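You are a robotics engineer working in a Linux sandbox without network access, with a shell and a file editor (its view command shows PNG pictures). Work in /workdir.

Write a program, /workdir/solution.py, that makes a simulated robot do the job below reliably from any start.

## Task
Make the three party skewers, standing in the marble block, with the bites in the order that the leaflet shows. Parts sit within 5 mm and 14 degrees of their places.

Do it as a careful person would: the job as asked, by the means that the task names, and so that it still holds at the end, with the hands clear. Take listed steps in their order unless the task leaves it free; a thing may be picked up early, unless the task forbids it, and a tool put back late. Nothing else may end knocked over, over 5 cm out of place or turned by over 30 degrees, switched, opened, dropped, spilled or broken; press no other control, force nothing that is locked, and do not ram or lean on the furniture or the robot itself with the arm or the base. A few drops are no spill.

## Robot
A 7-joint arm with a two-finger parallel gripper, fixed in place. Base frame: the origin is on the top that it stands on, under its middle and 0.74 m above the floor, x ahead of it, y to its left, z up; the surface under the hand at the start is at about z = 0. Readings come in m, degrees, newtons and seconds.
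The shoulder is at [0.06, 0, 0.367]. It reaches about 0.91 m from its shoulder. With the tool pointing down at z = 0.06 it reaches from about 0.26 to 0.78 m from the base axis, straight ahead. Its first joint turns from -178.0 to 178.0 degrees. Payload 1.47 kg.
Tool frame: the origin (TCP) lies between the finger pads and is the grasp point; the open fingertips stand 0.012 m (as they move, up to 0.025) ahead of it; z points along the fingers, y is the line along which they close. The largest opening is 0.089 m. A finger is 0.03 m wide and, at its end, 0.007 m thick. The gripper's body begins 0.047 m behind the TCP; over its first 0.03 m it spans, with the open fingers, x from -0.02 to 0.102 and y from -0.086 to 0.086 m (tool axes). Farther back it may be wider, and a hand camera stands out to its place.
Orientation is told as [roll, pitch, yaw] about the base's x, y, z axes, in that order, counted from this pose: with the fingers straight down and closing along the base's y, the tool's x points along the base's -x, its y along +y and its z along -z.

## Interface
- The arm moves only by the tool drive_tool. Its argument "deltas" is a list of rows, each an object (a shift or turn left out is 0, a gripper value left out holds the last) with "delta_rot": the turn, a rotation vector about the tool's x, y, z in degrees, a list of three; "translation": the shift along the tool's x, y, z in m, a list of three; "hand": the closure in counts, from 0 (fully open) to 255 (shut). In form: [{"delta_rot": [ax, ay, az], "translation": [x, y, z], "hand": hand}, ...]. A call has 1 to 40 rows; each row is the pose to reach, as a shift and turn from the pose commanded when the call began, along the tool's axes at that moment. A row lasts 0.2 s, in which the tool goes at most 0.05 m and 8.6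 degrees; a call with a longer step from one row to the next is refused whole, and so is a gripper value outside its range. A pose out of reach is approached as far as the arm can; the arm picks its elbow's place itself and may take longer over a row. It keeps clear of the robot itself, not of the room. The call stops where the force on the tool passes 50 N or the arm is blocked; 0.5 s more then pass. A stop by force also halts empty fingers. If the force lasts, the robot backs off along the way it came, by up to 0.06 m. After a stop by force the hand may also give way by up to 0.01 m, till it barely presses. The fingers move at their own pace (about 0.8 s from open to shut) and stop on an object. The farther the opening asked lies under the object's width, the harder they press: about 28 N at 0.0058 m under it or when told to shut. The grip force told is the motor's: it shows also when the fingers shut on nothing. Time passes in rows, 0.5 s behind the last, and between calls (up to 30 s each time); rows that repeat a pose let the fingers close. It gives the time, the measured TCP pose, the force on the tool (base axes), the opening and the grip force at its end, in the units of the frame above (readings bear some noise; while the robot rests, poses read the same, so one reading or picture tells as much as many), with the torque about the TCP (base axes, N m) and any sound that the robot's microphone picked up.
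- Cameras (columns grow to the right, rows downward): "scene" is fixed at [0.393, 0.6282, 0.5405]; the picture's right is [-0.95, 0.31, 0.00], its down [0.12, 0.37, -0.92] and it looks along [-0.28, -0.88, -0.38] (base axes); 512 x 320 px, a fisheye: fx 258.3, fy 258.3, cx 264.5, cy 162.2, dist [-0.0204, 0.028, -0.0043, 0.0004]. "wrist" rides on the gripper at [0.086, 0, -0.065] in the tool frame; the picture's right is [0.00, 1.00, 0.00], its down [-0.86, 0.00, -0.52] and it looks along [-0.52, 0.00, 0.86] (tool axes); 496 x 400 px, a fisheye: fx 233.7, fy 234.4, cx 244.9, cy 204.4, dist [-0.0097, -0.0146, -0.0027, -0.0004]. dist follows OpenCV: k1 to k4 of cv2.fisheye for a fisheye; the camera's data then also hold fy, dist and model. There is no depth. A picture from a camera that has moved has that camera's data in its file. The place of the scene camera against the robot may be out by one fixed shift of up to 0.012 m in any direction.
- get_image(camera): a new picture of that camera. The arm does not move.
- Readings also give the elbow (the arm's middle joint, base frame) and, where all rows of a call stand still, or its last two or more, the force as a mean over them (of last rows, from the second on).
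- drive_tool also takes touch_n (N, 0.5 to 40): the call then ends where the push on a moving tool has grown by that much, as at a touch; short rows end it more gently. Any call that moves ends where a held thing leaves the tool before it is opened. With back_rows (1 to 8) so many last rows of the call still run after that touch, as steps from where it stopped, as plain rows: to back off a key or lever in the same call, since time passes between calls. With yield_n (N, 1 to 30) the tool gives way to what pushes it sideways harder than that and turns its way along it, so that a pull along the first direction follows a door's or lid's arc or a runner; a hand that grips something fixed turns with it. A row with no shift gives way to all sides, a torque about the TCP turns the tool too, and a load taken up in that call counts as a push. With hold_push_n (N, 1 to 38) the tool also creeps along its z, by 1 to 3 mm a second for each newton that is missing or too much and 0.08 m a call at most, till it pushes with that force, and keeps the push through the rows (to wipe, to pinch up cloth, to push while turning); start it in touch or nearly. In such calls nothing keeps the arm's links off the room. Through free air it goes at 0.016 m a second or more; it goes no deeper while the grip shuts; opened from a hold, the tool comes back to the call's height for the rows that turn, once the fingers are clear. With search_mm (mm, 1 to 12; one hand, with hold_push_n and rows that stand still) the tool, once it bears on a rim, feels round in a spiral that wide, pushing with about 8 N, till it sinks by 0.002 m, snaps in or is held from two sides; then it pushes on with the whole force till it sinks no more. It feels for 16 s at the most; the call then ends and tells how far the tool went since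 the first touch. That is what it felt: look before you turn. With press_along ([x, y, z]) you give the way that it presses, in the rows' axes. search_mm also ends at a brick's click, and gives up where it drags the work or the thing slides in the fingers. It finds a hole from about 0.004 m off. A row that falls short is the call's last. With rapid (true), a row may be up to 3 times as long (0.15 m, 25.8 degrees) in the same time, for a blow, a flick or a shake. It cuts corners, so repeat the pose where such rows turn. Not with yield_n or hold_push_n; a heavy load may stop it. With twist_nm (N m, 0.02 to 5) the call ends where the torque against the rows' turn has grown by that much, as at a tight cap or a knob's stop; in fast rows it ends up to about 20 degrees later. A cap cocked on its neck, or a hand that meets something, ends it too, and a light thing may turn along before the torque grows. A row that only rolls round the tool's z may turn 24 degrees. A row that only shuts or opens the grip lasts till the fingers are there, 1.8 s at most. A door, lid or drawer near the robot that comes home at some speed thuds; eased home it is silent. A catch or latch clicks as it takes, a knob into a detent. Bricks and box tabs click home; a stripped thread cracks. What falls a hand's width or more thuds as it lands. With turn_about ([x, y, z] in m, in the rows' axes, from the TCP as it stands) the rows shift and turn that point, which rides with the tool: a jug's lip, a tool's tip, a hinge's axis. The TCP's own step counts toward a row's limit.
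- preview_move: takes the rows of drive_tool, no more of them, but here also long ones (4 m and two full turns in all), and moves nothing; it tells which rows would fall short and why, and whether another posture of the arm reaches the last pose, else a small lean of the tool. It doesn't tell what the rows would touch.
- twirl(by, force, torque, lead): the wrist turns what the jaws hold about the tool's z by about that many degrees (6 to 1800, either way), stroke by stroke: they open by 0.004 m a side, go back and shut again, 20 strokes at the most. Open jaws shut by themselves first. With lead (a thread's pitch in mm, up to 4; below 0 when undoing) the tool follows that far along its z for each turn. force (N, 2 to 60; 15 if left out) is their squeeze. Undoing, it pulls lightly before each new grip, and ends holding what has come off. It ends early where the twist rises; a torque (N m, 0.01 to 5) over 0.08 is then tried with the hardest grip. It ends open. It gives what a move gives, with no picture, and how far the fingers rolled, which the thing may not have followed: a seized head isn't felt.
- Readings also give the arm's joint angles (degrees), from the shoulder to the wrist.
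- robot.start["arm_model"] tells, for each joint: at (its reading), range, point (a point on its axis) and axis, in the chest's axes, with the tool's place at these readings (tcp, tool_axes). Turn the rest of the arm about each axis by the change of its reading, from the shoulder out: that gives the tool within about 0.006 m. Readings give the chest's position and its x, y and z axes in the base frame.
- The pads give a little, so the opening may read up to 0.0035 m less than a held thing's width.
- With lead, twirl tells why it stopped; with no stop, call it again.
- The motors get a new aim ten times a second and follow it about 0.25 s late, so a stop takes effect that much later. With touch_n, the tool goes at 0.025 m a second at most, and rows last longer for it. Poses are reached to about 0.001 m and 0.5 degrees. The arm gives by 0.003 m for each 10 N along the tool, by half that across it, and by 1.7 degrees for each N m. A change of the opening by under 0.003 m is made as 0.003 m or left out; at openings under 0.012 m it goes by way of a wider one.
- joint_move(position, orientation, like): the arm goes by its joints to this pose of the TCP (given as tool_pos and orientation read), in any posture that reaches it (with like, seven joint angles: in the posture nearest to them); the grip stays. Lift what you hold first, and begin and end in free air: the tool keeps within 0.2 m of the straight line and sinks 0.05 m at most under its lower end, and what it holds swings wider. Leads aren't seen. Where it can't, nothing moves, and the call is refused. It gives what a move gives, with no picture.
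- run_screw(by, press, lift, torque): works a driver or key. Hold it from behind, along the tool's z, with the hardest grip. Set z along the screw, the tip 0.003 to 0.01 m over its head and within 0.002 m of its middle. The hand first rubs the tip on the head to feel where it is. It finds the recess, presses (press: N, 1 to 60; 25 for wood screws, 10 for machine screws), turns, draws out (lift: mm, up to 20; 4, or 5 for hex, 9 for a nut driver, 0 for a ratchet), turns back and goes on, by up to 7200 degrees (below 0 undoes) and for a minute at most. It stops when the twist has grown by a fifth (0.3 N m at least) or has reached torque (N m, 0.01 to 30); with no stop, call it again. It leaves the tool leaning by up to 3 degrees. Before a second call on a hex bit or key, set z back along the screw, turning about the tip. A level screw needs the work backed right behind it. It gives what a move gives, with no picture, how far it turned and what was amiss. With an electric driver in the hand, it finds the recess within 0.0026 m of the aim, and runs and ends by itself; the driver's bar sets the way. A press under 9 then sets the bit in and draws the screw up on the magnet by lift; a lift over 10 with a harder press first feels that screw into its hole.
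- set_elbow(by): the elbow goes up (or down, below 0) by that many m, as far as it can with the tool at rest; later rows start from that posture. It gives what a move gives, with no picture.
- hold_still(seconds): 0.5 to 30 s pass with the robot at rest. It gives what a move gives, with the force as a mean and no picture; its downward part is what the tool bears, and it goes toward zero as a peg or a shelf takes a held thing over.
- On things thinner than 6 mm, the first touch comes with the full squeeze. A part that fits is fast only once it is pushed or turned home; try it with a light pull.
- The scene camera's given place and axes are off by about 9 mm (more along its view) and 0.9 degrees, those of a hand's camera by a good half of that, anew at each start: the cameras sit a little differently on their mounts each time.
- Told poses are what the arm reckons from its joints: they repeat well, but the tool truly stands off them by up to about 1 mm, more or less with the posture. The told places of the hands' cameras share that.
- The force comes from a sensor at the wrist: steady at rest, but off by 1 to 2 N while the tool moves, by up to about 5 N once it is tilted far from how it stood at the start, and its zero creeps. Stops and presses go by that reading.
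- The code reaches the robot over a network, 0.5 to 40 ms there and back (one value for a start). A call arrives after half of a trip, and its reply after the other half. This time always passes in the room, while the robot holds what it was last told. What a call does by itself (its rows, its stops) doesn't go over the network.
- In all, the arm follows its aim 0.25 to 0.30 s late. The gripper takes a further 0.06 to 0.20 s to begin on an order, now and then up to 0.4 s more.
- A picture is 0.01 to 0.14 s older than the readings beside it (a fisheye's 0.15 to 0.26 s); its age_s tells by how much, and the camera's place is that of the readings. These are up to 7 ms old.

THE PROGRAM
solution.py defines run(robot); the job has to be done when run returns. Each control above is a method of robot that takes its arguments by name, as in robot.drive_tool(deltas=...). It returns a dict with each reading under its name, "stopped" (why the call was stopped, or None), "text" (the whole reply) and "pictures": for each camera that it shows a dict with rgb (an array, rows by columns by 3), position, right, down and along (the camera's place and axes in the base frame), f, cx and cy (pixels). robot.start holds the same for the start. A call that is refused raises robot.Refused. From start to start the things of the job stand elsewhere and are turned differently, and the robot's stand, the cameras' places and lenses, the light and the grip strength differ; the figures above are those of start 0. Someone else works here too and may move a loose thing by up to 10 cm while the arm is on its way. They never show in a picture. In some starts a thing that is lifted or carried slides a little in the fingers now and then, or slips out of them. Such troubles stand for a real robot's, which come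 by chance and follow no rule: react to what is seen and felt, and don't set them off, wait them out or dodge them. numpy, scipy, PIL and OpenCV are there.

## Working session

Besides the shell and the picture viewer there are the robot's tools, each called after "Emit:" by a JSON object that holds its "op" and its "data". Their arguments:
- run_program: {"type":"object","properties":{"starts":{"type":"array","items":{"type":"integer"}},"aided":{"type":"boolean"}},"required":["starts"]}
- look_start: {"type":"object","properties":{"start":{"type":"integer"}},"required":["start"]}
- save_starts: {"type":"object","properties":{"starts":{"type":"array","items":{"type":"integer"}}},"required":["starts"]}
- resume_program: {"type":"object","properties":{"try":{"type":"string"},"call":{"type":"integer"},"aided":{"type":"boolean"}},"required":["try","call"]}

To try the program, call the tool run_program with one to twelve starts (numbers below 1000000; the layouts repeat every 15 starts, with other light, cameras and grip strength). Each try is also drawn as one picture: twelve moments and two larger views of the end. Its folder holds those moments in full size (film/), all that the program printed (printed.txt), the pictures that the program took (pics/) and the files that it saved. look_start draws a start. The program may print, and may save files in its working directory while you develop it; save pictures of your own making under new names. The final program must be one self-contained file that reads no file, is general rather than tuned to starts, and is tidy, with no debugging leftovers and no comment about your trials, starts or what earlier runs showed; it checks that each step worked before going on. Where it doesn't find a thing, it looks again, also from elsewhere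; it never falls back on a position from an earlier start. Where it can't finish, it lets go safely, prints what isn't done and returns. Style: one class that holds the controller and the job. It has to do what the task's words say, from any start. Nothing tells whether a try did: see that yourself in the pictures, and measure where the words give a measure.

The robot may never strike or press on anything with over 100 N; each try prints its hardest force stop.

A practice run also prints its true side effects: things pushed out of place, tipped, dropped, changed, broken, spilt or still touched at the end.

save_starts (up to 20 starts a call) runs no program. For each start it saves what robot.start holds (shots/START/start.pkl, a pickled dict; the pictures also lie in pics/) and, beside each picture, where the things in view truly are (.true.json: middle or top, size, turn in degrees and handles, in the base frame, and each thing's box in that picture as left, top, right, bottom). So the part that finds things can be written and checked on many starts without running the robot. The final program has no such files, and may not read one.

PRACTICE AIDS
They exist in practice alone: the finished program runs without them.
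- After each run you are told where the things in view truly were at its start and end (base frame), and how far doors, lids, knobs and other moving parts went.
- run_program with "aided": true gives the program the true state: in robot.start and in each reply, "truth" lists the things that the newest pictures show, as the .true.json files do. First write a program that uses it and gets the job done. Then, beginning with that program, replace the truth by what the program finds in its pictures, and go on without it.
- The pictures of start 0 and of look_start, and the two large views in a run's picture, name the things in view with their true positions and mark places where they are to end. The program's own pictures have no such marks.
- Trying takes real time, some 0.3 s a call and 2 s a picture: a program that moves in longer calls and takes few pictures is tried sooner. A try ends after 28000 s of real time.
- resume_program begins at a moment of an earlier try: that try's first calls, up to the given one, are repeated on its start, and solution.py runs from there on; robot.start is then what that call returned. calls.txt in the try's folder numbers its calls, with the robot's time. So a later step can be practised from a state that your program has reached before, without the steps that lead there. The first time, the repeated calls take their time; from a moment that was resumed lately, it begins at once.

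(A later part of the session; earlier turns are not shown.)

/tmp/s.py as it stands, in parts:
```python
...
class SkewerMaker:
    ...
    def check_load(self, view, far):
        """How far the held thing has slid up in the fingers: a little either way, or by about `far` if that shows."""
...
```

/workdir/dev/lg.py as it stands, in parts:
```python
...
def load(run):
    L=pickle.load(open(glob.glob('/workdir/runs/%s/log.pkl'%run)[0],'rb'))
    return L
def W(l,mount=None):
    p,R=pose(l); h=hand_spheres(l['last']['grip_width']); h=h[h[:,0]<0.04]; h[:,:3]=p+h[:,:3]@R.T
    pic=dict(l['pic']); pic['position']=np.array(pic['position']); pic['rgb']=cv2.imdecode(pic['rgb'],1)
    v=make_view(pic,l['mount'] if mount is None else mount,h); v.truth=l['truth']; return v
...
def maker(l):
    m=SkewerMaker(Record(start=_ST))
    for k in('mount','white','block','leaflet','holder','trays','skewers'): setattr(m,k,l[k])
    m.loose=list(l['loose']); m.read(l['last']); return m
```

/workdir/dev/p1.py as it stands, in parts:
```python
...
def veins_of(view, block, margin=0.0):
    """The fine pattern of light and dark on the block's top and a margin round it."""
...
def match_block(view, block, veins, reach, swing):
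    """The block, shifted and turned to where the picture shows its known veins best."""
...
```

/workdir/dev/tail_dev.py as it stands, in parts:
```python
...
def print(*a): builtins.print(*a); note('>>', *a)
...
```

```bash
cd /workdir; sed -n 1200,1580p solution.py
```

```text
            in_sight = distance_from(screens, np.linspace(spot, view.eye, 80)).min() > 0
            bite = self.identify(view, spot) if in_sight else None
            if bite is None or any(length((bite.centre - place) * FLAT) < 0.015 for place in self.ruled_out):
                continue
            known = [thing for thing in self.loose if length((bite.centre - thing.centre) * FLAT) < 0.018]
            if known:
                if known[0].kind not in (bite.kind, "pick") and bite.likeness > known[0].likeness:
                    vars(known[0]).update(vars(bite))
            elif bite.likeness > 0.45 and upright(bite):
                self.loose.append(bite)
            elif bite.likeness > 0.2:
                doubtful.append(bite)
        return sorted(doubtful, key=lambda bite: -bite.likeness)

    def note_picks(self, view):
        for foot in self.sockets()[:3]:
            pick = Record(kind="pick", centre=foot + UP * PICK_LENGTH / 2, frame=np.eye(3), likeness=1.0)
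            pick = fit([view], pick, on_table(0.006))
            if pick.support > 0.31 and all(length(pick.centre - known.centre) > 0.018 for known in self.loose):
                self.loose.append(pick)

    def stray_pick(self, views, around, earlier=()):
        """The likeliest pick round a place; of the known ones only `earlier` counts."""
        screens = self.fixtures() + self.rims() + self.skewer_boxes()
        screens += [bounds(thing) for thing in self.loose if all(thing is not pick for pick in earlier)]
        screens += [box(self.holder.centre, HOLDER_HALF + [0.01, 0.006, 0.04], self.holder.frame)]
        return find_pick(views, around, self.white, self.floors(), self.sockets(), screens, earlier)

    def look_at_holder(self):
        across = heading_of(self.holder.frame[:, 1]) + np.array([0, 180, -25, 25, 155, 205])
        return self.look_at(self.holder.centre + UP * 0.04, 0.25, across, (5, -10, 15), PICK_TIP + 0.047)

    def take_stock(self):
        """Find the holder and all that lies on the trays."""
        views = [self.look_at(tray.centre, 0.32, ALL_SIDES, (20, 30, 10), PICK_TIP + 0.05) for tray in self.trays]
        if None in views:
            raise Setback("a tray cannot be viewed")
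        self.trays = [fit_twice([view], tray, on_table(0.03, 4), on_table(0.005, 1))
                      for view, tray in zip(views, self.trays)]
        holder = find_holder(views, self.trays)
        if holder.support < 0.4:
            raise Setback("the picks' holder is not in sight")
        self.holder, self.loose, self.ruled_out = holder, [], []
        view = self.look_at_holder()
        if view:
            self.holder = fit(views + [view], holder, on_table(0.005, 2))
            self.note_picks(view)
        for view in views:
            self.note_bites(view)
        if self.lacking("pick") <= 0:
            self.keep_out = []
        for kind in ["pick", *COLOURS]:
            self.search(kind)

    def survey(self):
        overview = self.calibrate(self.find_kit())
        self.recipe = self.read_leaflet(overview)
        self.take_stock()

    def lacking(self, kind):
        """How many things of a kind are neither on a skewer nor known to lie somewhere."""
        known = sum(self.skewers, []) + [thing.kind for thing in self.loose]
        return (3 if kind == "pick" else 2) - known.count(kind)

    def sightings(self, kind, place):
        """Look at a place, note what is clear to see there, and return what might be a thing of a kind."""
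        if kind == "pick":
            sides = heading_of(self.shoulder - place) + np.array([-60, 60, 180])
            views = self.look_round(place + UP * 0.03, 0.3, sides, (-5, 5), 0.225)
            pick = views and self.stray_pick(views, place)
            return [pick] if pick and pick.likeness > 0.18 else []
        distance, lowest = (0.24, 0) if self.attempt > 1 and self.attempt % 2 == 0 else (0.32, PICK_TIP + 0.05)
        view = self.look_at(place, distance, ALL_SIDES, (20, 30, 10, 0, 45, -15), lowest)
        return [bite for bite in self.note_bites(view) if bite.kind == kind][:2] if view else []

    def search(self, kind):
        """Look over the table for what is lacking of a kind, outward from where it was last."""
        if self.lacking(kind) <= 0:
            return
        self.set_opening(FULL_OPENING - 0.02)
        view = self.look_at_holder() if kind == "pick" else None
        if view:
            self.note_picks(view)
        for thing in sorted(self.loose, key=lambda thing: thing.likeness):
            if self.lacking(thing.kind) < 0:
                self.inspect(thing)
        last = self.block.centre if self.last_contact is None else self.last_contact * FLAT
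        places = np.array(list(product((-0.52, -0.27, 0, 0.27, 0.5), (-0.42, -0.25, -0.08, 0.1), (0,))))
        places += self.random.uniform(-0.05, 0.05, places.shape)
        places = (self.leaflet.centre + places @ self.leaflet.frame.T) * FLAT
        places = [place for place in places if distance_from(self.fixtures(), place + UP * 0.05) > 0.01]
        for place in [last] + sorted(places, key=lambda place: length(place - last)):
            if self.lacking(kind) <= 0:
                break
            for thing in self.sightings(kind, place):
                if self.lacking(kind) > 0:
                    self.loose.append(thing)
                    if self.inspect(thing) is None:
                        self.ruled_out.append(thing.centre)
        self.keep_out = []

    def inspect(self, thing):
        """Measure a thing from close by and return the pictures; forget it and return None if it is not there."""
        if thing.kind == "pick":
            views, found = self.inspect_pick(thing)
        else:
            views, found = self.inspect_bite(thing)
        others = [other for other in self.loose if other is not thing]
        if found is None or any(length(other.centre - found.centre) < 0.01 for other in others):
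            self.forget(thing)
            return None
        vars(thing).update(vars(found))
        return views

    def inspect_pick(self, pick):
        if upright(pick) and length((pick.centre - self.sockets()[:3]) * FLAT).min() < 0.008:
            view = self.look_at_holder()
            found = fit([view], pick, on_table(0.006)) if view else pick
            return [view] if view else [], found if found.support > 0.27 else None
        sides = heading_of(pick.frame[:, 1]) + np.arange(0, 360, 90)
        views = self.look_round(pick.centre, 0.22, sides, (-10, 0, 10, 25, 40), 0.2 * upright(pick))
        found = self.stray_pick(views, pick.centre, [pick]) if len(views) > 1 else pick
        return views, found if found.likeness > 0.25 and found.support > 0.33 else None

    def inspect_bite(self, bite):
        """A bite that does not show its bore from above is viewed from all round."""
        view = self.look_at(bite.centre, 0.2, ALL_SIDES, (25, 15, 35, 0, 50, -15))
        if view is None:
            return [], bite if bite.likeness > 0.45 else None
        self.note_bites(view, 0.12)
        found = self.identify(view, bite.centre)
        if found is None or found.likeness < 0.2:
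            return [view], None
        if upright(found) and found.likeness > 0.4 and bore_shade([view], found, UP[None])[0] > 0.3:
            return [view], found
        self.set_opening(FULL_OPENING - 0.02)
        sides = heading_of(found.frame[:, 0]) + np.arange(0, 360, 90)
        views = [view] + self.look_round(found.centre, 0.18, sides, (-25, -15, -5, 5))
        found = find_attitude(views, found)
        if abs(found.frame[2, 2]) > 0.96:
            level = turn(UP, heading_of(found.frame[:, 1]))
            found = fit(views, self.resting(view, found.centre, found.kind, level), on_table(0.003, 30))
        bore_seen = bore_shade(views, found, found.frame[None, :, 2])[0] > 0.25
        return views, found if found.support > (0.3 if bore_seen else 0.45) else None

    def find_block_again(self):
        """Find the block from above after it has been moved, and measure it from two sides."""
        self.keep_out = [box(self.block.centre, BLOCK_HALF + [0.1, 0.1, PICK_TIP], self.block.frame)]
        self.drive(self.aim * FLAT + UP * max(self.aim[2], 0.31 if self.held and self.held.kind == "pick" else 0.23))
        view = self.look_at(self.block.centre, 0.36, ALL_SIDES, (20, 10), self.aim[2])
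        block = view and match_block(view, self.block, self.veins, 0.13, 46)
        if not block or block.likeness < 0.2:
            raise Setback("the block is not in sight")
        self.set_block(block)
        self.keep_out = []
        views = [self.look_at_block(side, 0.25, (0, 10, 20)) for side in (90, -90)]
        self.set_block(fit([view] + [view for view in views if view], self.block, on_table(0.003, 1.5)))

    def block_stays(self, view):
        """Whether a picture shows the block where it is thought to be."""
        return length(match_block(view, self.block, self.veins, 0.04, 0).centre - self.block.centre) < 0.0035

    def sees_in_place(self, kind, slot):
        """Look at a skewer from the side, and tell whether the next thing for it is on its seat."""
        for sides in ([90, -90, 60, -60, 120, -120], [60, -60, 45, -45], [120, -120, 135, -135], ALL_SIDES):
            headings = self.block_heading() + np.array(sides)
            self.skewers[slot].append(kind)
            try:
                view = self.look_at(self.hole(slot) + UP * 0.07, 0.22, headings, (-15, -5, 5))
            finally:
                self.skewers[slot].pop()
            if view and not self.block_stays(view):
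                self.find_block_again()
            elif view:
                thing = Record(kind=kind, centre=self.seat(kind, slot), frame=self.block.frame)
                thing = fit([view], thing, on_table(0.003, 20 if kind == "cheddar" else 0, 0.003))
                if thing.support > (0.31 if kind == "pick" else 0.42):
                    return True
        return False

    # Handling

    def forget(self, thing):
        self.loose = [other for other in self.loose if other is not thing]

    def confirm(self, thing, views, reach):
        """Measure a thing anew; if the newest picture does not show it, it has to be searched for."""
        found = fit(views, thing, leeway_of(thing, reach))
        least = 0.31 if thing.kind != "pick" else 0.2 if upright(thing) else 0.1
        if fit(views[-1:], found, on_table(0.0015)).support < least:
            self.forget(thing)
            self.last_contact = thing.centre
            raise Setback(f"the {thing.kind} is not where it was")
        thing.centre, thing.frame = found.centre, found.frame if upright(thing) else leaning(found.frame[:, 2])

    def remoteness(self, thing):
        """Near things are taken first, those found out of reach last, and after some setbacks any."""
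        out_of_reach = any(length(thing.centre - place) < 0.03 for place in self.ruled_out)
        chance = 0.1 * max(self.attempt - 2, 0) * self.random.random()
        return length(thing.centre - self.block.centre) + out_of_reach + chance

    def take(self, kind, slot):
        self.search(kind)
        thing = min((thing for thing in self.loose if thing.kind == kind), key=self.remoteness, default=None)
        if thing is None:
            raise Setback(f"no {kind} is in sight")
        views = self.inspect(thing)
        if views is None or thing.kind != kind:
            self.last_contact = thing.centre
            raise Setback(f"the {kind} is not where it was")
        plan = self.plan_grasp(thing, slot)
        if plan is None:
            self.forget(thing)
            self.ruled_out.append(thing.centre)
            raise Setback(f"the {kind} cannot be reached")
        self.set_opening(plan.opening)
        self.travel(plan.joints)
        views.append(self.look())
        facing = heading_of(thing.frame[:, 1])
        self.confirm(thing, views, 0.004)
        axes = turn(UP, heading_of(thing.frame[:, 1]) - facing) @ plan.axes
        goal = thing.centre - axes @ plan.grip
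        if not upright(thing):
            self.drive(goal + plan.rise, axes)
        if not self.drive(goal, axes, step=0.006, touch_n=4):
            if length(self.tcp - goal) > 0.003:
                self.drive(goal + plan.rise)
                raise Setback(f"the fingers touched something on the way to the {kind}")
            self.drive(self.aim + UP * 0.001)
        try:
            self.confirm(thing, views + [self.look()], 0.002)
            self.set_opening(plan.squeeze)
            self.forget(thing)
            tilt = plan.tilt if plan.tilt is None or upright(thing) else seating(thing, axes)[0]
            self.held = altered(thing, squeeze=plan.squeeze, tilt=tilt, taken_with=axes,
                                grip=self.axes.T @ (thing.centre - self.tcp) * [1, 0, 1],
                                in_hand=axes.T @ thing.frame if tilt is None else attitude(0, tilt).T)
            self.feel_grip()
        except Setback:
            self.set_opening(plan.opening)
            self.drive(goal + plan.rise)
            raise
        self.drive(self.aim + (UP * 0.055 if kind == "pick" and upright(thing) else plan.rise), step=0.012)

    def set_down(self):
        """Put the held thing down where it can be taken afresh, and let go."""
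        held, plan = self.held, self.plan_set_down()
        if plan is None:
            raise Setback(f"there is no room to put the {held.kind} down")
        self.travel(plan.joints)
        self.drive(plan.centre - plan.axes @ held.grip - UP * 0.003 * (held.kind == "pick"), step=0.005, touch_n=2)
        self.release()
        self.set_opening(self.opening + 0.014)
        self.drive(self.aim + UP * (0.1 if held.kind == "pick" else 0.06))
        if held.kind == "pick":
            self.keep_out = [box(plan.centre * FLAT, [0.01, 0.01, PICK_TIP])]

    def check_load(self, view, far):
        """How far the held thing has slid up in the fingers: a little either way, or by about `far` if that shows."""
        held = self.held
        centre, frame = self.tcp + self.axes @ held.grip, self.axes @ held.in_hand
        leeway = np.c_[[0.01 * UP, 0.001 * self.axes[:, 1]], np.zeros((2, 3))]
        near, off = (fit([view], altered(held, centre=centre + UP * shift, frame=frame), leeway, pull=0.025)
                     for shift in (0, far))
        least = 0.22 if held.kind == "pick" else 0.3
        found = off if off.support > max(near.support, least) + 0.06 else near
        return found.centre[2] - centre[2] if found.support > least else 0.0

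    def place(self, slot):
        """Stand the held pick in its hole or thread the held bite, feeling for the way in, and let go."""
        held, kind = self.held, self.held.kind
        for _ in range(3):
            plan = held.tilt is not None and self.plan_place(kind, slot, held.grip, held.tilt)
            if not plan or not np.isfinite(plan.cost):
                raise Setback(f"the {kind} has to be taken another way")
            self.travel(plan.joints)
            view = self.look()
            if self.block_stays(view):
                break
            self.find_block_again()
        else:
            raise Setback("the block is not where it should be")
        slid = min(self.check_load(view, -0.018 if kind == "pick" else 0), 0.002)
        held.grip = held.grip + plan.axes.T @ UP * slid
        entry = (BLOCK_TOP if kind == "pick" else PICK_TIP) + SIZES[kind][1] / 2
        over = self.hole(slot) - plan.axes @ held.grip
        ways = np.array([np.cross(plan.axes[:, 1], UP), plan.axes[:, 1]]) * (0.0014 if kind == "pick" else 0.0026)
        for probe in PROBES:
            spot = over + probe @ ways
            self.drive(spot + UP * (entry + 0.008), touch_n=6)
            self.drive(spot + UP * (plan.low + (min(slid, 0) - 0.005 if kind == "pick" else 0)), step=0.005, touch_n=3)
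            depth = entry - (self.tcp - over)[2]
            if depth > 0.013:
                break
            self.drive(spot + UP * (entry + 0.008))
        else:
            raise Setback(f"the {kind} does not go in")
        view = self.look()
        pushed_back = kind != "pick" and self.check_load(view, 0.018) > max(depth - 0.013, 0.008)
        if pushed_back or not self.block_stays(view):
            raise Setback(f"the {kind} is not seen to be in")
        self.release()
        self.set_opening(0.024 if kind == "pick" else SIZES[kind][0] + 0.012)
        self.rise()

    def rise(self):
        """Go straight up till the fingers and their load are over the picks' tips, if they are near the block."""
        spheres = self.load_spheres()
        lack = PICK_TIP + 0.012 - (self.tcp[2] + spheres[:, :3] @ self.axes[2] - spheres[:, 3]).min()
        if self.held and self.held.kind == "pick":
            lack -= PICK_TIP - BLOCK_TOP - 0.012
        if lack > 0 and self.block and length((self.tcp - self.block.centre) * FLAT) < 0.13:
            self.drive(self.aim + UP * lack)

    # The job

    def tried(self, action, *arguments):
        """Whether an action went through without a setback; a picture that makes no sense counts as one."""
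        try:
            action(*arguments)
        except (Setback, self.robot.Refused, ValueError, cv2.error) as setback:
            print(f"Setback: {setback}")
            return False
        return True

    def advance(self, kind, slot):
        """Bring one thing to its place from whatever state the last attempt has left."""
        self.rise()
        if self.held:
            self.set_down()
        if self.let_go_at is None or length((self.let_go_at - self.hole(slot)) * FLAT) > 0.03:
            if self.attempt % 4 == 3:
                self.find_block_again()
                self.take_stock()
            self.take(kind, slot)
            self.place(slot)
        seated = self.sees_in_place(kind, slot)
        self.let_go_at = None
        if not seated:
            raise Setback(f"the {kind} is not on its seat")
        self.skewers[slot].append(kind)
        self.last_contact, self.keep_out = None, []

    def empty_hand(self):
        """Be rid of a load that has no place to go; if it cannot be set down properly, lower it till it touches."""
        self.rise()
        if self.held and not self.tried(self.set_down) and self.held:
            self.drive(self.aim * FLAT + UP * FINGERTIP, step=0.005, touch_n=2)
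            self.release()
            self.set_opening(self.opening + 0.014)
            self.drive(self.aim * FLAT + UP * 0.25)

    def withdraw(self):
        """Take the hand well clear of the skewers."""
        sides = self.block_heading() + np.r_[fan(90, 20), fan(-90, 20)]
        if self.look_at(self.block.centre + UP * 0.08, 0.33, sides, (-10, 0, 10), PICK_TIP + 0.11) is None:
            self.drive(self.aim * FLAT + UP * SURVEY_HEIGHT)

    def persist(self, attempts, action, *arguments):
        for self.attempt in range(attempts):
            if self.tried(action, *arguments):
                return True
        return False

    def work(self):
        if not self.persist(4, self.survey):
            print("Not done: the things for the job were not found.")
            return
        orders = [("pick", *order) for order in self.recipe]
        for layer, slot in product(range(5), range(3)):
            if len(self.skewers[slot]) == layer and not self.persist(ATTEMPTS, self.advance, orders[slot][layer], slot):
                self.persist(3, self.empty_hand)
        self.persist(3, self.withdraw)
        for slot, order in enumerate(orders):
            missing = order[len(self.skewers[slot]):]
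            state = f"not done, it lacks {', '.join(missing)}" if missing else ", ".join(order[1:])
            print(f"Skewer {slot + 1}: {state}")


def run(robot):
    SkewerMaker(robot).work()
```

```bash
cd /workdir; cat dev/tail_dev.py; cat dev/brief.py; cat dev/pm.py; cat dev/lg.py; diff dev/p1.py dev/old/p1_031.py
```

```text
import pickle, time, builtins, sys, traceback
OUT=open('out.txt','w')
def note(*a): builtins.print(*a, file=OUT, flush=True)
def print(*a): builtins.print(*a); note('>>', *a)
np.set_printoptions(precision=4, suppress=True, linewidth=200)
NAMES={'cheddar cube':'cheddar','salami chunk':'salami','cucumber chunk':'cucumber','pierced tomato':'tomato','mozzarella pearl':'mozzarella','queen olive':'olive','party pick':'pick','marble block':'block'}
mm=lambda v: np.round(np.array(v)*1000,1)
_fit=fit
def fit(views, thing, leeway, pull=0.01):
    f=_fit(views, thing, leeway, pull); who=sys._getframe(1).f_code.co_name
    if views and who in ('confirm','check_load','block_stays','sees_in_place','note_picks','find_block_again','take_stock','inspect_pick'):
        T=[t for t in getattr(views[-1],'truth',None) or [] if NAMES.get(t['name'])==thing.kind]
        t=min(T,key=lambda t:length(t['centre']-f.centre),default=None)
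        note('    fit',who,thing.kind,len(views),'sup %.2f'%f.support,'shift',mm(f.centre-thing.centre),*(['err',mm(f.centre-t['centre']+UP*0.016*(thing.kind=='block')),t['tilt']] if t else []))
    return f
_solve=solve_mount
def solve_mount(*a):
    r=_solve(*a); note('  mount',mm(r[0][:3]),np.degrees(r[0][3:]).round(2),r[2].round(2)); return r
class Spy:
    def __init__(self, robot): self._r=robot; self.truth=None; self.calls=0
    def __getattr__(self, name):
        f=getattr(self._r,name)
        if name in('start','Refused'): return f
        def call(**k):
            try: r=f(**k)
            except self._r.Refused as e:
                note('   !! REFUSED',name,e,k if name=='joint_move' else ''); raise
            self.calls+=1
            if name=='get_image': self.truth=r.get('truth'); self.pic=r['pictures']['wrist']
            elif 'tool_pos' in r:
                self.last={a:b for a,b in r.items() if a not in('pictures','truth')}
                heard=[l for l in r['text'].split('\n') if 'heard' in l]
                if heard or r.get('stopped'): note('   !!',self.calls,r['clock'],(r.get('stopped') or '')[:52],r['orientation'],r['wrist_torque'],heard,r['tool_pos'],r['ft_force'],r['grip_width'],r['gripper_force'])
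            return r
        return call
class Logged(SkewerMaker):
    def look(self):
        v=SkewerMaker.look(self); v.truth=self.robot.truth; f=sys._getframe(1)
        while f.f_code.co_name in('look_at','look_round','look_at_block') or f.f_code.co_name.startswith('<'): f=f.f_back
        pic=dict(self.robot.pic); pic['rgb']=cv2.imencode('.png',pic['rgb'])[1]
        cp=lambda r: r and Record(**vars(r))
        self.log.append(dict(tag=f.f_code.co_name,pic=pic,truth=v.truth,last=self.robot.last,mount=self.mount,white=self.white,veins=self.veins if f.f_code.co_name=='read_leaflet' else None,block=cp(self.block),held=cp(self.held),leaflet=cp(self.leaflet),holder=cp(self.holder),trays=self.trays,loose=[cp(t) for t in self.loose],skewers=[list(s) for s in self.skewers],call=self.robot.calls))
        note('  look',len(self.log)-1,f.f_code.co_name,'call',self.robot.calls,'t',self.robot.last['clock'],'J',self.joints.round())
        return v
    def plan_grasp(self, thing, *a):
        p=SkewerMaker.plan_grasp(self, thing, *a); note('  plan',thing.kind,thing.centre,p and (p.tilt,'lean %.0f'%np.degrees(np.arcsin(p.axes[2,0])),mm(p.grip),round(float(p.cost),1))); return p
    def err(self,b,truth):
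        T=[t for t in truth or [] if NAMES.get(t['name'])==b.kind]; t=min(T,key=lambda t:length(t['centre']-b.centre),default=None)
        return (b.kind,b.centre,'like %.2f sup %.2f lean %.0f'%(b.likeness,b.support,np.degrees(np.arccos(min(1,b.frame[2,2])))),'err',t and mm(b.centre-t['centre']),t and t['tilt'])
    def note_bites(self, view, *a):
        n=len(self.loose); d=SkewerMaker.note_bites(self, view, *a)
        for b in self.loose[n:]: note('    new',*self.err(b,view.truth))
        for b in d[:3]: note('    doubt',*self.err(b,view.truth))
        return d
    def stray_pick(self, views, *a):
        p=SkewerMaker.stray_pick(self, views, *a); note('    stray',len(views),*self.err(p,views[-1].truth)); return p
    def inspect(self, thing):
        v=SkewerMaker.inspect(self, thing); note('   inspected',v and len(v),*self.err(thing,self.robot.truth),*(['shade %.2f'%bore_shade(v,thing,thing.frame[None,:,2])[0]] if v and thing.kind!='pick' else [])); return v
    def set_opening(self,w):
        SkewerMaker.set_opening(self,w)
        if sys._getframe(1).f_code.co_name=='take' and self.grip_force>0.5 or w in SQUEEZES.values(): note('   grip',w,self.opening,self.grip_force)
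    def set_down(self):
        note('  SET DOWN'); SkewerMaker.set_down(self)
    def advance(self, kind, slot):
        note('STEP',kind,slot,self.attempt); return SkewerMaker.advance(self, kind, slot)
def run(robot):
    m=Logged(Spy(robot)); m.log=[]
    try: m.work()
    except Exception: note(traceback.format_exc()); raise
    finally: pickle.dump(m.log, open('log.pkl','wb')); note('END',m.robot.last['clock'],'cpu',time.process_time())
_pl=Logged.place
def place(self,slot):
    note('  hole',self.hole(slot),'block',self.block.centre,round(self.block_heading(),2),'grip',mm(self.held.grip)); return _pl(self,slot)
Logged.place=place
import sys,glob,re
T=open(glob.glob('/workdir/runs/%s/out.txt'%sys.argv[1])[0]).read().split('\n')
a,b=int(sys.argv[2]),int(sys.argv[3]); looks=[]
for i,l in enumerate(T[a:b],a):
    s=l.strip()
    if s.startswith('look'): looks.append(s.split()[1]); tag=s.split()[2]; call=s.split()[4]; continue
    if s.startswith('fit') and len(sys.argv)<5 or s.startswith('doubt') and len(sys.argv)<6 or 'changed by as' in s: continue
    if looks: print('   looks',looks[0],'-',looks[-1],tag,'call',call); looks=[]
    print(i,re.sub(r' +',' ',s).replace('array','')[:170])
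import glob,json,cv2,sys,numpy as np
run,a,b=sys.argv[1],int(sys.argv[2]),int(sys.argv[3]); cols=int(sys.argv[4]) if len(sys.argv)>4 else 4
F=sorted(glob.glob('/workdir/runs/%s/pics/*wrist.png'%run))[a:b]; ims=[]; w=1488//cols; h=w*400//496
for k,f in enumerate(F,a):
    im=cv2.resize(cv2.imread(f),(w,h)); j=json.load(open(f[:-4]+'.json'))
    cv2.putText(im,'%d #%s z=%.3f'%(k,f.split('/')[-1][:3],j['position'][2]),(4,16),0,0.5,(0,255,255),1); ims.append(im)
while len(ims)%cols: ims.append(ims[0]*0)
cv2.imwrite('/tmp/pm.png',np.vstack([np.hstack(ims[i:i+cols]) for i in range(0,len(ims),cols)]))
from vv import *
import glob
def load(run):
    L=pickle.load(open(glob.glob('/workdir/runs/%s/log.pkl'%run)[0],'rb'))
    return L
def W(l,mount=None):
    p,R=pose(l); h=hand_spheres(l['last']['grip_width']); h=h[h[:,0]<0.04]; h[:,:3]=p+h[:,:3]@R.T
    pic=dict(l['pic']); pic['position']=np.array(pic['position']); pic['rgb']=cv2.imdecode(pic['rgb'],1)
    v=make_view(pic,l['mount'] if mount is None else mount,h); v.truth=l['truth']; return v
exec(open('/workdir/dev/p2.py').read()+open('/workdir/dev/p3.py').read())
_ST=pickle.load(open('/workdir/shots/0/start.pkl','rb'))
def maker(l):
    m=SkewerMaker(Record(start=_ST))
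    for k in('mount','white','block','leaflet','holder','trays','skewers'): setattr(m,k,l[k])
    m.loose=list(l['loose']); m.read(l['last']); return m
81,82d80
<     if kind == "hole":
<         return [], [(circle(HOLE_RADIUS, BLOCK_TOP), UP)]
107c105
<     parts, rims = shape(thing.kind, upright(thing) and thing.centre[2] < HOLDER_TOP + PICK_LENGTH / 2)
---
>     parts, rims = shape(thing.kind, upright(thing))
```

```bash
cd /workdir/dev; grep -n -B14 -A6 "not seen to be in" ../runs/035_start314/printed.txt | cut -c1-220
```

```text
1-Setback: the pick does not go in
2-Setback: the block is not where it should be
3:Setback: the cheddar is not seen to be in
4-Setback: the olive is not where it was
5-Skewer 1: cucumber, mozzarella, tomato, olive
6-Skewer 2: salami, cheddar, cucumber, tomato
7-Skewer 3: cheddar, salami, mozzarella, olive
```

```bash
cd /workdir/dev; grep -n -B22 -A6 "not seen to be in" ../runs/035_start314/out.txt | cut -c1-220; echo; grep -n -B22 -A3 "not where it should be" ../runs/035_start314/out.txt | cut -c1-220
```

```text
202-    fit confirm salami 3 sup 0.71 shift [0.3 0.1 0. ] err [ 1. -0.  0.] 0
203-    fit confirm salami 1 sup 0.68 shift [0.1 0.1 0. ] err [1.1 0.  0. ] 0
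204-   grip 0.0267 0.03 8.2
205-  hole [ 0.4604 -0.0881  0.    ] block [ 0.4604 -0.0881  0.    ] -59.91 grip [ 7.1  0.  22.2]
206-  look 80 place call 363 t 531.3 J [ -4.  18.   0. 115. -17.  74. -25.]
207-  look 81 place call 367 t 539.0 J [ -4.  33.  -1. 116. -19.  58. -20.]
208-  look 82 sees_in_place call 372 t 544.2 J [ -6.  18.   2. 118. -10.  57. -27.]
209-    fit sees_in_place salami 1 sup 0.54 shift [-1.4  0.1 -2.3] err [-0.9 -1.  -2.3] 0
210-STEP cheddar 2 0
211-  look 83 inspect_bite call 377 t 550.4 J [   9.   -0.   -1.  159.   39.   38. -147.]
212-   inspected 1 cheddar [0.3017 0.1186 0.014 ] like 0.73 sup 0.77 lean 0 err [ 0.7 -0.4 -0. ] 0 shade 0.97
213-  plan cheddar [0.3017 0.1186 0.014 ] (-30, 'lean -30', array([ 7. ,  0. , 20.2]), 5.9)
214-  look 84 take call 381 t 560.1 J [ 33.  20.  -1. 137.  -7.  53.  -6.]
215-    fit confirm cheddar 2 sup 0.76 shift [0.  0.6 0. ] err [ 0.7  0.2 -0. ] 0
216-    fit confirm cheddar 1 sup 0.78 shift [0.7 0.4 0. ] err [ 1.4  0.6 -0. ] 0
217-  look 85 take call 384 t 564.5 J [ 32.  27.  -2. 141.  -7.  42.  -5.]
218-    fit confirm cheddar 3 sup 0.76 shift [0.1 0.  0. ] err [ 0.8  0.2 -0. ] 0
219-    fit confirm cheddar 1 sup 0.77 shift [0.1 0.2 0. ] err [ 0.9  0.4 -0. ] 0
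220-   grip 0.0205 0.0228 7.9
221-  hole [ 0.4956 -0.1488  0.    ] block [ 0.4604 -0.0881  0.    ] -59.91 grip [ 7.   0.  20.3]
222-  look 86 place call 390 t 572.4 J [ -9.  25.  -1. 105. -19.  75. -31.]
223-  look 87 place call 394 t 580.1 J [ -9.  39.  -2. 106. -21.  61. -26.]
224:>> Setback: the cheddar is not seen to be in
225-STEP cheddar 2 1
226-  SET DOWN
227-  look 88 sightings call 404 t 597.0 J [ 33. -17.  -1. 152. -20.  58. 135.]
228-    new cheddar [0.3337 0.1076 0.014 ] like 0.67 sup 0.73 lean 0 err [1.7 0.6 0. ] 0
229-    doubt cheddar [0.4118 0.1159 0.0295] like 0.21 sup 0.47 lean 90 err [79.8  8.9 15.5] 0
230-  look 89 inspect_bite call 407 t 603.7 J [ 33.   7.   4. 149. -30.  44. 152.]

81-    fit confirm pick 5 sup 0.52 shift [-0.4  0.4  0. ] err [0.4 0.4 0.2] 85
82-    fit confirm pick 1 sup 0.53 shift [-0.3  1.6  0. ] err [0.1 2.  0.2] 85
83-  look 29 take call 144 t 210.2 J [ -7.  26. -11. 144. -77.  14. -34.]
84-    fit confirm pick 6 sup 0.51 shift [-0.1 -0.1 -0.1] err [0.3 0.3 0.2] 85
85-    fit confirm pick 1 sup 0.45 shift [-0.8  0.9  0. ] err [-0.5  1.2  0.2] 85
86-   grip 0.0 0.004 25.3
87-  hole [ 0.4256 -0.0268 -0.    ] block [ 0.4607 -0.0877 -0.    ] -60.07 grip [-38.   -0.   33.3]
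88-  look 30 place call 150 t 219.3 J [ -39.   17.    1.  137.   58.   76. -155.]
89-  look 31 find_block_again call 155 t 224.8 J [ -22.   -6.    2.  126.   20.   68. -120.]
90-  look 32 find_block_again call 158 t 228.8 J [ -5.   5.  -1. 138.   0.  37. -72.]
91-  look 33 find_block_again call 161 t 234.1 J [ -5.   2. -13. 142.   1.  36.  96.]
92-    fit find_block_again block 3 sup 0.62 shift [-0.2 -0.3  0. ] err [ 0.4 -1.   0. ] 0
93-  look 34 place call 165 t 241.9 J [ -40.   16.    2.  137.   58.   75. -155.]
94-  look 35 find_block_again call 170 t 247.4 J [ -23.   -5.    2.  126.   20.   68. -120.]
95-  look 36 find_block_again call 173 t 251.2 J [ -6.   5.  -1. 138.   0.  37. -72.]
96-  look 37 find_block_again call 176 t 256.5 J [ -5.   2. -13. 142.   1.  36.  96.]
97-    fit find_block_again block 3 sup 0.62 shift [-0. -0.  0.] err [ 0.4 -1.   0. ] 0
98-  look 38 place call 180 t 264.3 J [ -40.   17.    2.  137.   58.   76. -155.]
99-  look 39 find_block_again call 185 t 269.8 J [ -23.   -6.    2.  126.   20.   68. -120.]
100-  look 40 find_block_again call 188 t 273.5 J [ -6.   5.  -0. 138.   0.  37. -72.]
101-  look 41 find_block_again call 191 t 278.8 J [ -6.   2. -12. 142.   1.  36.  96.]
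102-    fit find_block_again block 3 sup 0.62 shift [ 0.  -0.1  0. ] err [ 0.4 -1.1  0. ] 0
103:>> Setback: the block is not where it should be
104-STEP pick 0 2
105-  SET DOWN
106-   !! 193 285.8 stopped in row 14: the force on the tool changed by  [0.0, -20.2, 92.4] [0.03, -0.07, 0.0] [] [0.4301, -0.2978, 0.0296] [-0.6, 0.3, 0.1] 0.004 25.3
```

```bash
cd /workdir/dev; cat > t_bs.py <<'E'
from lg import *
L=load('035_start314'); veins=[l['veins'] for l in L if l['veins'] is not None][0]
ims=[]
for i in (30,86,87):
    l=L[i]; v=W(l); b=l['block']
    m=match_block(v,b,veins,0.04,0)
    sc=cv2.matchTemplate(veins_of(v,b,0.04),veins,cv2.TM_CCORR_NORMED)
    print(i,l['tag'],(m.centre-b.centre)*1000,m.likeness,'at zero',sc[37:44,37:44].max())
    if l['held'] is not None:
        M=maker(l); M.held=l['held']; 
        print('  load',M.check_load(v,0.018 if i==87 else 0))
    ims.append(np.uint8(v.rgb)[...,::-1])
cv2.imwrite('/tmp/a.png',np.hstack(ims))
E
python t_bs.py
```

```text
30 place [ 7.12 23.71  0.  ] 0.10467951 at zero 0.03894311
  load 0.0029879363669099157
86 place [ 2.73 -0.73  0.  ] 0.56881714 at zero 0.56881714
  load -0.0002293248418716587
87 place [ 3.6  -0.23  0.  ] 0.4697008 at zero 0.4697008
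  load 0.00014307715293501722
```

View /tmp/a.png

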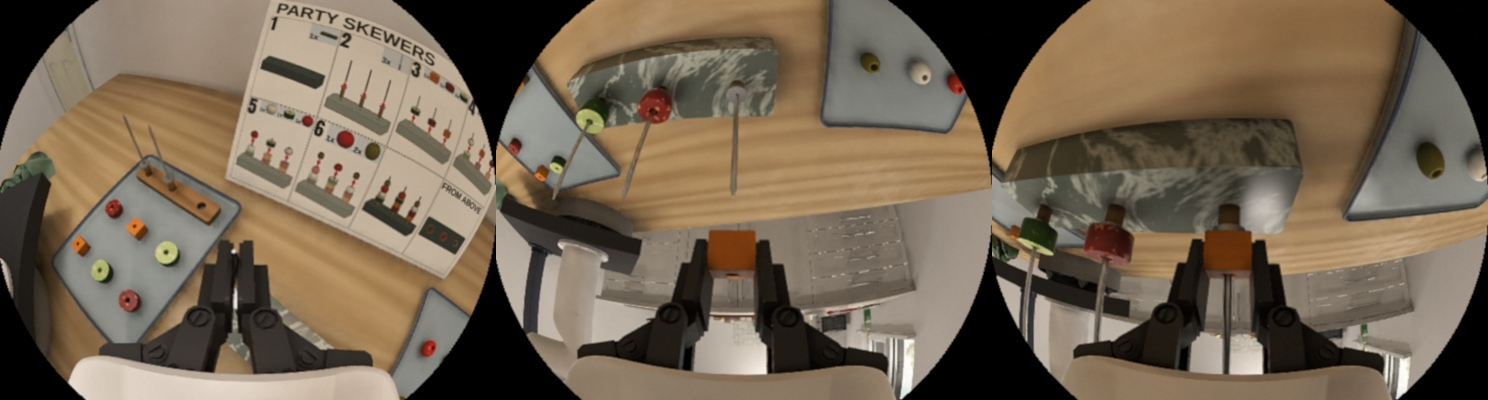

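```bash
cd /workdir/dev; cat t_al.py; echo ------; cat t_al3.py; echo -----; cat ed.py; cat mk.sh; ls ../runs/*/log.pkl | wc -l; ls ../runs/*/log.pkl | tr '\n' ' ' | sed 's#../runs/##g; s#/log.pkl##g'
```

```text
from lg import *
import re
def est(l,slot,slid=0):
    h=l['held']; p,R=pose(l); v=W(l); b=l['block']
    hole0=b.centre+b.frame[:,0]*HOLE_PITCH*(slot-1)
    hole=fit([v],Record(kind='hole',centre=hole0,frame=np.eye(3)),on_table(0.004),pull=0.02)
    pick=altered(h,centre=p+R@h.grip+UP*slid,frame=R@h.in_hand)
    arm=pick.centre-p; ax=np.array([R[:,1]*0.05,np.cross(R[:,1],UP)*0.025])
    lee=np.c_[np.cross(ax,arm),ax]
    f=fit([v],pick,lee,pull=0.02)
    foot=lambda q:q.centre-q.frame[:,2]*PICK_LENGTH/2
    ways=np.array([np.cross(R[:,1],UP),R[:,1]])
    return v,hole,f,ways@(hole.centre-hole0),ways@(foot(f)-foot(pick)),ways@(foot(f)-hole.centre),ways
def job(run):
    L=load(run); out=[]; T=open('/workdir/runs/%s/out.txt'%run).read().split('\n')
    for i,l in enumerate(L):
        h=l['held']
        if l['tag']=='place' and h and h.kind=='pick' and L[i-1]['tag']!='place' and l['truth'] and abs(h.tilt)<25:
            slot=[k for k in range(3) if not l['skewers'][k]][0]
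            v,hole,f,dh,df,off,ways=est(l,slot)
            k=[j for j,s in enumerate(T) if s.startswith('  look %d '%i)][0]; n=0
            for s in T[k+1:]:
                if s.startswith('  look'): break
                n+='changed by' in s
            t=nearest(l,'pick',f.centre)
            out.append((run,i,h.tilt,n,hole.support,f.support,*(dh*1000),*(df*1000),*(off*1000),*(1000*ways@(f.centre-t['centre']))))
    return out
if __name__=='__main__':
    runs=[d.split('/')[-2] for d in sorted(glob.glob('/workdir/runs/0[23]*/log.pkl')) if d.split('/')[-2]>'021']
    R=sum(pmap(job,runs),[]); print(len(R)); A=np.array([r[3:] for r in R])
    print('touches',np.bincount(A[:,0].astype(int))); print('median',np.median(A,0).round(2)); print('sd',A.std(0).round(2)); print('min',A.min(0).round(2))
    for r in R:
        if r[3]>1 or np.hypot(r[10],r[11])>2.0 or r[4]<0.45 or r[5]<0.35: print('%s %d t%d n=%d sup %.2f %.2f hole %.1f %.1f foot %.1f %.1f off %.1f %.1f err %.1f %.1f'%r)
------
from lg import *
def grab(run):
    L=load(run); return [(run,i,l) for i,l in enumerate(L) if l['tag']=='place' and l['held'] and l['held'].kind=='pick' and L[i-1]['tag']!='place' and l['truth'] and abs(l['held'].tilt)<25]
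runs=[d.split('/')[-2] for d in sorted(glob.glob('/workdir/runs/0[23]*/log.pkl')) if d.split('/')[-2]>'021']
if not os.path.exists('/tmp/held.pkl'): pickle.dump(sum(pmap(grab,runs),[]),open('/tmp/held.pkl','wb'))
D=pickle.load(open('/tmp/held.pkl','rb'))[::2]; VS=[W(l) for _,_,l in D]
import vv
def model(P):
    rh,bev,bh,rg,g0,g1=P; lo=-PICK_LENGTH/2
    def shape(kind,standing=False):
        return [np.vstack([circle(0.002,lo+g1),circle(0.002,0.06)]),np.vstack([circle(rg,lo+g0),circle(rg,lo+g1)]),np.vstack([circle(rh-bev,lo),circle(rh,lo+bh),circle(rh,lo+g0)])],[]
    return shape
def score(P):
    outline.__globals__['shape']=model(np.array(P)/1000); out=[]
    for (run,i,l),v in zip(D,VS):
        h=l['held']; p,R=pose(l); pick=altered(h,centre=p+R@h.grip,frame=R@h.in_hand)
        ax=np.array([R[:,1]*0.04,np.cross(R[:,1],UP)*0.02]); f=fit([v],pick,np.c_[np.cross(ax,pick.centre-p),ax],pull=0.02)
        d=(f.centre-f.frame[:,2]*0.07)-(pick.centre-pick.frame[:,2]*0.07)
        out.append((f.support,1000*np.cross(R[:,1],UP)@d,1000*R[:,1]@d))
    A=np.array(out); A=A[A[:,0]>0.3]; return P,A[:,0].mean().round(3),np.median(A[:,1:],0).round(2),(1.48*np.median(abs(A[:,1:]-np.median(A[:,1:],0)),0)).round(2)
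PS=[(6,0,0,9,38,40),(6,2,2,9,38,40),(6,2,4,9,38,40),(6,2,4,9,39.5,40),(5.7,2,4,9,39.5,40),(5.4,2,3,9,39.5,40),(5.7,2,3,9,39.5,40),(5.7,3,4,9,39.5,40),(5.7,2,4,8.7,39.5,40),(5.7,2,4,8.7,38.5,40),(5.7,2,6,8.7,39.5,40),(5.7,2,4,9,38.5,39)]
for r in pmap(score,PS): print(*r)
-----
class F:
    def __init__(s,n): s.n=n; s.t=open(n).read()
    def __enter__(s): return s
    def __exit__(s,e,*a):
        if e is None: open(s.n,'w').write(s.t)
    def sub(s,a,b,new):
        assert s.t.count(a)==1,(a,s.t.count(a)); i=s.t.index(a); j=s.t.index(b,i) if b else len(s.t); s.t=s.t[:i]+new+s.t[j:]
    def rep(s,a,b):
        assert s.t.count(a)==1,(a,s.t.count(a)); s.t=s.t.replace(a,b)
#!/bin/sh
cd /workdir/dev; cat p0.py > /tmp/s.py; echo >> /tmp/s.py; cat p1.py p2.py p3.py ${1:-tail.py} >> /tmp/s.py; python -m py_compile /tmp/s.py && cp /tmp/s.py /workdir/solution.py; wc -l /workdir/solution.py
88
004_start0 005_start0 006_start0 007_start0 010_start10 011_start10 012_start19 012_start2 012_start31 012_start33 012_start6 012_start8 013_start31 014_start0 014_start12 014_start3 014_start5 015_start0 015_start12 015_start3 015_start5 016_start0 016_start12 016_start3 016_start5 017_start105 017_start106 017_start107 017_start108 017_start109 017_start110 017_start111 017_start112 017_start114 017_start116 017_start118 017_start119 018_start0 018_start4 019_start1 019_start13 019_start21 019_start7 021_start200 021_start201 021_start202 021_start203 021_start204 021_start205 021_start206 021_start207 021_start208 021_start209 021_start210 021_start211 023_start202 023_start208 023_start211 024_start201 024_start208 025_start201 025_start203 025_start204 025_start205 026_start203 026_start205 026_start206 026_start207 027_start203 027_start206 027_start207 027_start212 027_start213 027_start214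 028_start215 028_start216 028_start217 028_start218 028_start219 028_start220 028_start221 028_start222 029_start215 029_start223 029_start224 029_start225 035_start314 035_start6319 
```

```bash
cd /workdir/dev; cat x_cap.py; for r in 036_start314 037_start314 038_start6319; do echo == $r; cat ../runs/$r/printed.txt | cut -c1-200 | head -30; done; grep -n "place" ../runs/035_start314/out.txt | head -3;  sed -n 44,62p ../runs/035_start314/out.txt | cut -c1-200
```

```text
import numpy as np
from scipy.spatial.transform import Rotation
def run(robot):
    s=robot.start; p0=np.array(s['tool_pos']); R=Rotation.from_euler('xyz',s['orientation'],degrees=True).as_matrix()@np.diag([-1.,1,-1])
    aim=np.zeros(3)
    def go(to,step=0.02,**k):
        nonlocal aim
        to=np.array(to)/1000; d=to-aim; n=int(max(1,np.ceil(np.linalg.norm(d)/step)))
        rows=[{'translation':(d*i/n).tolist()} for i in range(1,n+1)]
        r=robot.drive_tool(deltas=rows+rows[-1:],**k); now=R.T@(np.array(r['tool_pos'])-p0)
        aim=aim+d*np.clip((now-aim)@d/(d@d+1e-12),0,1) if r['stopped'] else to
        return now*1000
    def probe(x,y,touch):
        go([x,y,-32]); now=go([x,y,5],0.005,touch_n=touch)
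        if now[2]<-11: go([x,y,-32])
        return now
    def regrip():
        robot.drive_tool(deltas=[{'hand':186}]); go([0,0,-10]); go([0,0,0],0.006); robot.drive_tool(deltas=[{'hand':255}]); go([0,0,-32])
    for touch in (3,8):
      for u in ((1,0),(-1,0),(0,1),(0,-1)):
        row=[]
        for r in (1,1.5,2,2.5,3,4):
            regrip(); now=probe(r*u[0],r*u[1],touch)
            if now[2]>-11: row.append('%.1f:in'%r); continue
            for k,p in enumerate([(0,0),(1.4,0),(-1.4,0),(0,1.4),(0,-1.4),(2.8,0),(-2.8,0),(4,0),(-4,0),(5.5,0),(-5.5,0)]):
                if probe(*p,touch)[2]>-11: break
            else: print(touch,u,row,r,'lost'); return
            row.append('%.1f:miss(%.1f,%.1f,%.1f)+%d'%(r,*now[:2],now[2]+24,k))
        print(touch,u,' '.join(row))
== 036_start314
[ 0.4257 -0.0265  0.166 ] [0.2, 0.0, 29.9] [-0.87 -0.5   0.  ] [-0.5   0.87  0.  ]
-3.00  6.8   6.9   6.9   7.2   7.2   7.3   7.1   7.1   7.3   7.4   7.4 
-2.25 15.4*  7.6   7.7   7.7   7.8   7.8   7.8   7.6   7.9   7.7   7.9 
-1.50  8.3   8.2   8.3   8.3   8.2   8.5   8.4   8.4   8.7   8.8   8.8 
-0.75  9.1   9.1   9.1   9.5   9.6   9.9   9.8  10.0  10.3  10.4  11.0 
 0.00 10.9  11.1  11.4  11.9  12.0  12.3  12.7  13.0  13.4  13.5  13.5*
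 0.75 13.8* 13.6* 13.8* 14.0* 13.9* 14.0* 14.1* 14.2  14.2* 14.2* 14.4*
 1.50 14.4* 14.3* 14.6* 14.5* 14.7* 14.6* 14.7* 14.5* 14.6* 14.7* 14.8*
 2.25 14.4* 14.5* 14.6* 14.7* 15.0* 14.8* 14.6* 15.0* 14.9* 14.7* 14.5*
 3.00 14.9* 15.0* 15.2* 14.3* 14.8* 14.6* 14.8* 15.0* 14.8* 14.9* 14.4*
== 037_start314
5 [-0.8 -0.4  4.4] [-0.3  0.1  0.3]
6 [-0.8 -0.6  5.6] [-0.2  0.6  0.3]
6.5 [-1.  -0.5  6.4] [-0.1  0.3  0.4]
7 [-1.  -0.6  6.4] [-0.5  0.1  0.4]
7.5 [-1.2 -0.6  6.8] [-0.4  0.3 -1.4]
8 [-1.1 -0.5  6.8] [-0.2  0.1 -2. ]
-3   0.3   0.2   0.6   0.0   0.3   0.4   0.3   0.8   0.3
-2   0.3   0.6  -0.3  -1.0   0.4   0.2   0.5   0.8   0.3
-1   0.6   0.5  -1.2  -0.8   0.7   0.3   0.3   0.0   0.3
 0   0.8   0.0   0.4  -2.3  -2.6   0.4   0.0   0.3   0.1
 1   0.9  -1.0   0.2   0.2  -2.5   0.2   0.8   0.2   0.1
 2   0.4   0.4   0.5   0.6   0.1   0.2   0.4   0.5   0.5
 3   0.2   0.6   0.3   0.3   0.3   0.3   0.4   0.5   0.4
[-0.5 -0.7  7.4] [0.  0.6 0.5]
== 038_start6319
3 (1, 0) ['1.0:in', '1.5:in', '2.0:miss(2.9,-0.3,-0.4)+0', '2.5:miss(3.0,0.1,-0.4)+0'] 3 lost
44:  look 15 place call 53 t 74.2 J [ -0.  -7.  -4. 148.  -0.  39. 146.]
88:  look 30 place call 150 t 219.3 J [ -39.   17.    1.  137.   58.   76. -155.]
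93:  look 34 place call 165 t 241.9 J [ -40.   16.    2.  137.   58.   75. -155.]
  look 15 place call 53 t 74.2 J [ -0.  -7.  -4. 148.  -0.  39. 146.]
   !! 55 77.7 stopped in row 4: the force on the tool changed by a [0.2, 0.0, 29.9] [-0.01, -0.02, 0.01] [] [0.4266, -0.0264, 0.1583] [-0.2, 0.1, -0.5] 0.004 25.8
   !! 58 80.8 stopped in row 4: the force on the tool changed by a [0.2, 0.0, 29.9] [-0.01, -0.02, 0.01] [] [0.4274, -0.0254, 0.1578] [-0.1, 0.1, -0.2] 0.0036 25.6
   !! 61 84.0 stopped in row 4: the force on the tool changed by a [0.3, 0.0, 29.9] [0.0, 0.03, 0.01] [] [0.4252, -0.0271, 0.1563] [-0.3, 0.3, 0.3] 0.0036 25.6
   !! 64 87.2 stopped in row 4: the force on the tool changed by a [0.2, 0.0, 29.9] [-0.02, 0.03, -0.01] [] [0.4258, -0.0253, 0.1561] [0.0, 0.8, 0.7] 0.0036 25.4
   !! 67 90.4 stopped in row 4: the force on the tool changed by a [0.3, 0.0, 29.9] [-0.01, 0.05, 0.01] [] [0.4271, -0.0276, 0.1559] [-0.3, 0.6, 0.8] 0.0036 25.9
   !! 70 93.6 stopped in row 4: the force on the tool changed by a [0.2, 0.0, 29.9] [-0.13, -0.01, 0.0] [] [0.4276, -0.0245, 0.1555] [-0.1, 1.0, -0.2] 0.0036 25.9
   !! 73 96.9 stopped in row 4: the force on the tool changed by a [0.2, 0.0, 29.9] [-0.02, 0.05, 0.0] [] [0.4264, -0.0281, 0.155] [-0.1, 0.4, 0.3] 0.0036 26.0
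   !! 76 100.1 stopped in row 4: the force on the tool changed by a [0.2, 0.0, 29.9] [-0.06, -0.01, 0.0] [] [0.4283, -0.0273, 0.155] [0.0, 0.5, -0.3] 0.0036 25.2
   !! 79 103.4 stopped in row 4: the force on the tool changed by a [0.2, 0.0, 29.9] [-0.06, -0.03, 0.0] [] [0.4249, -0.0262, 0.1545] [-0.3, 0.6, -0.4] 0.0036 25.6
   !! 82 106.7 stopped in row 5: the force on the tool changed by a [0.2, 0.0, 29.9] [-0.05, -0.01, 0.0] [] [0.4293, -0.0249, 0.154] [-0.2, 0.6, 0.1] 0.0036 25.6
   !! 85 110.0 stopped in row 5: the force on the tool changed by a [0.2, 0.0, 29.9] [-0.03, -0.04, 0.0] [] [0.4243, -0.0281, 0.1538] [-0.1, 0.2, -0.1] 0.0036 24.9
>> Setback: the pick does not go in
STEP pick 0 1
  SET DOWN
  look 16 look_at_holder call 96 t 126.2 J [ 29.  -6.   0. 150.  -2.  31.  14.]
    fit note_picks pick 1 sup 0.16 shift [5.6 6.7 0. ] err [ 46.3 -38.5   0. ] 0
    fit note_picks pick 1 sup 0.63 shift [-0.5  1.   0. ] err [0.7 0.9 0. ] 0
    fit note_picks pick 1 sup 0.57 shift [-0.4  0.5  0. ] err [2.2 0.5 0. ] 0
```

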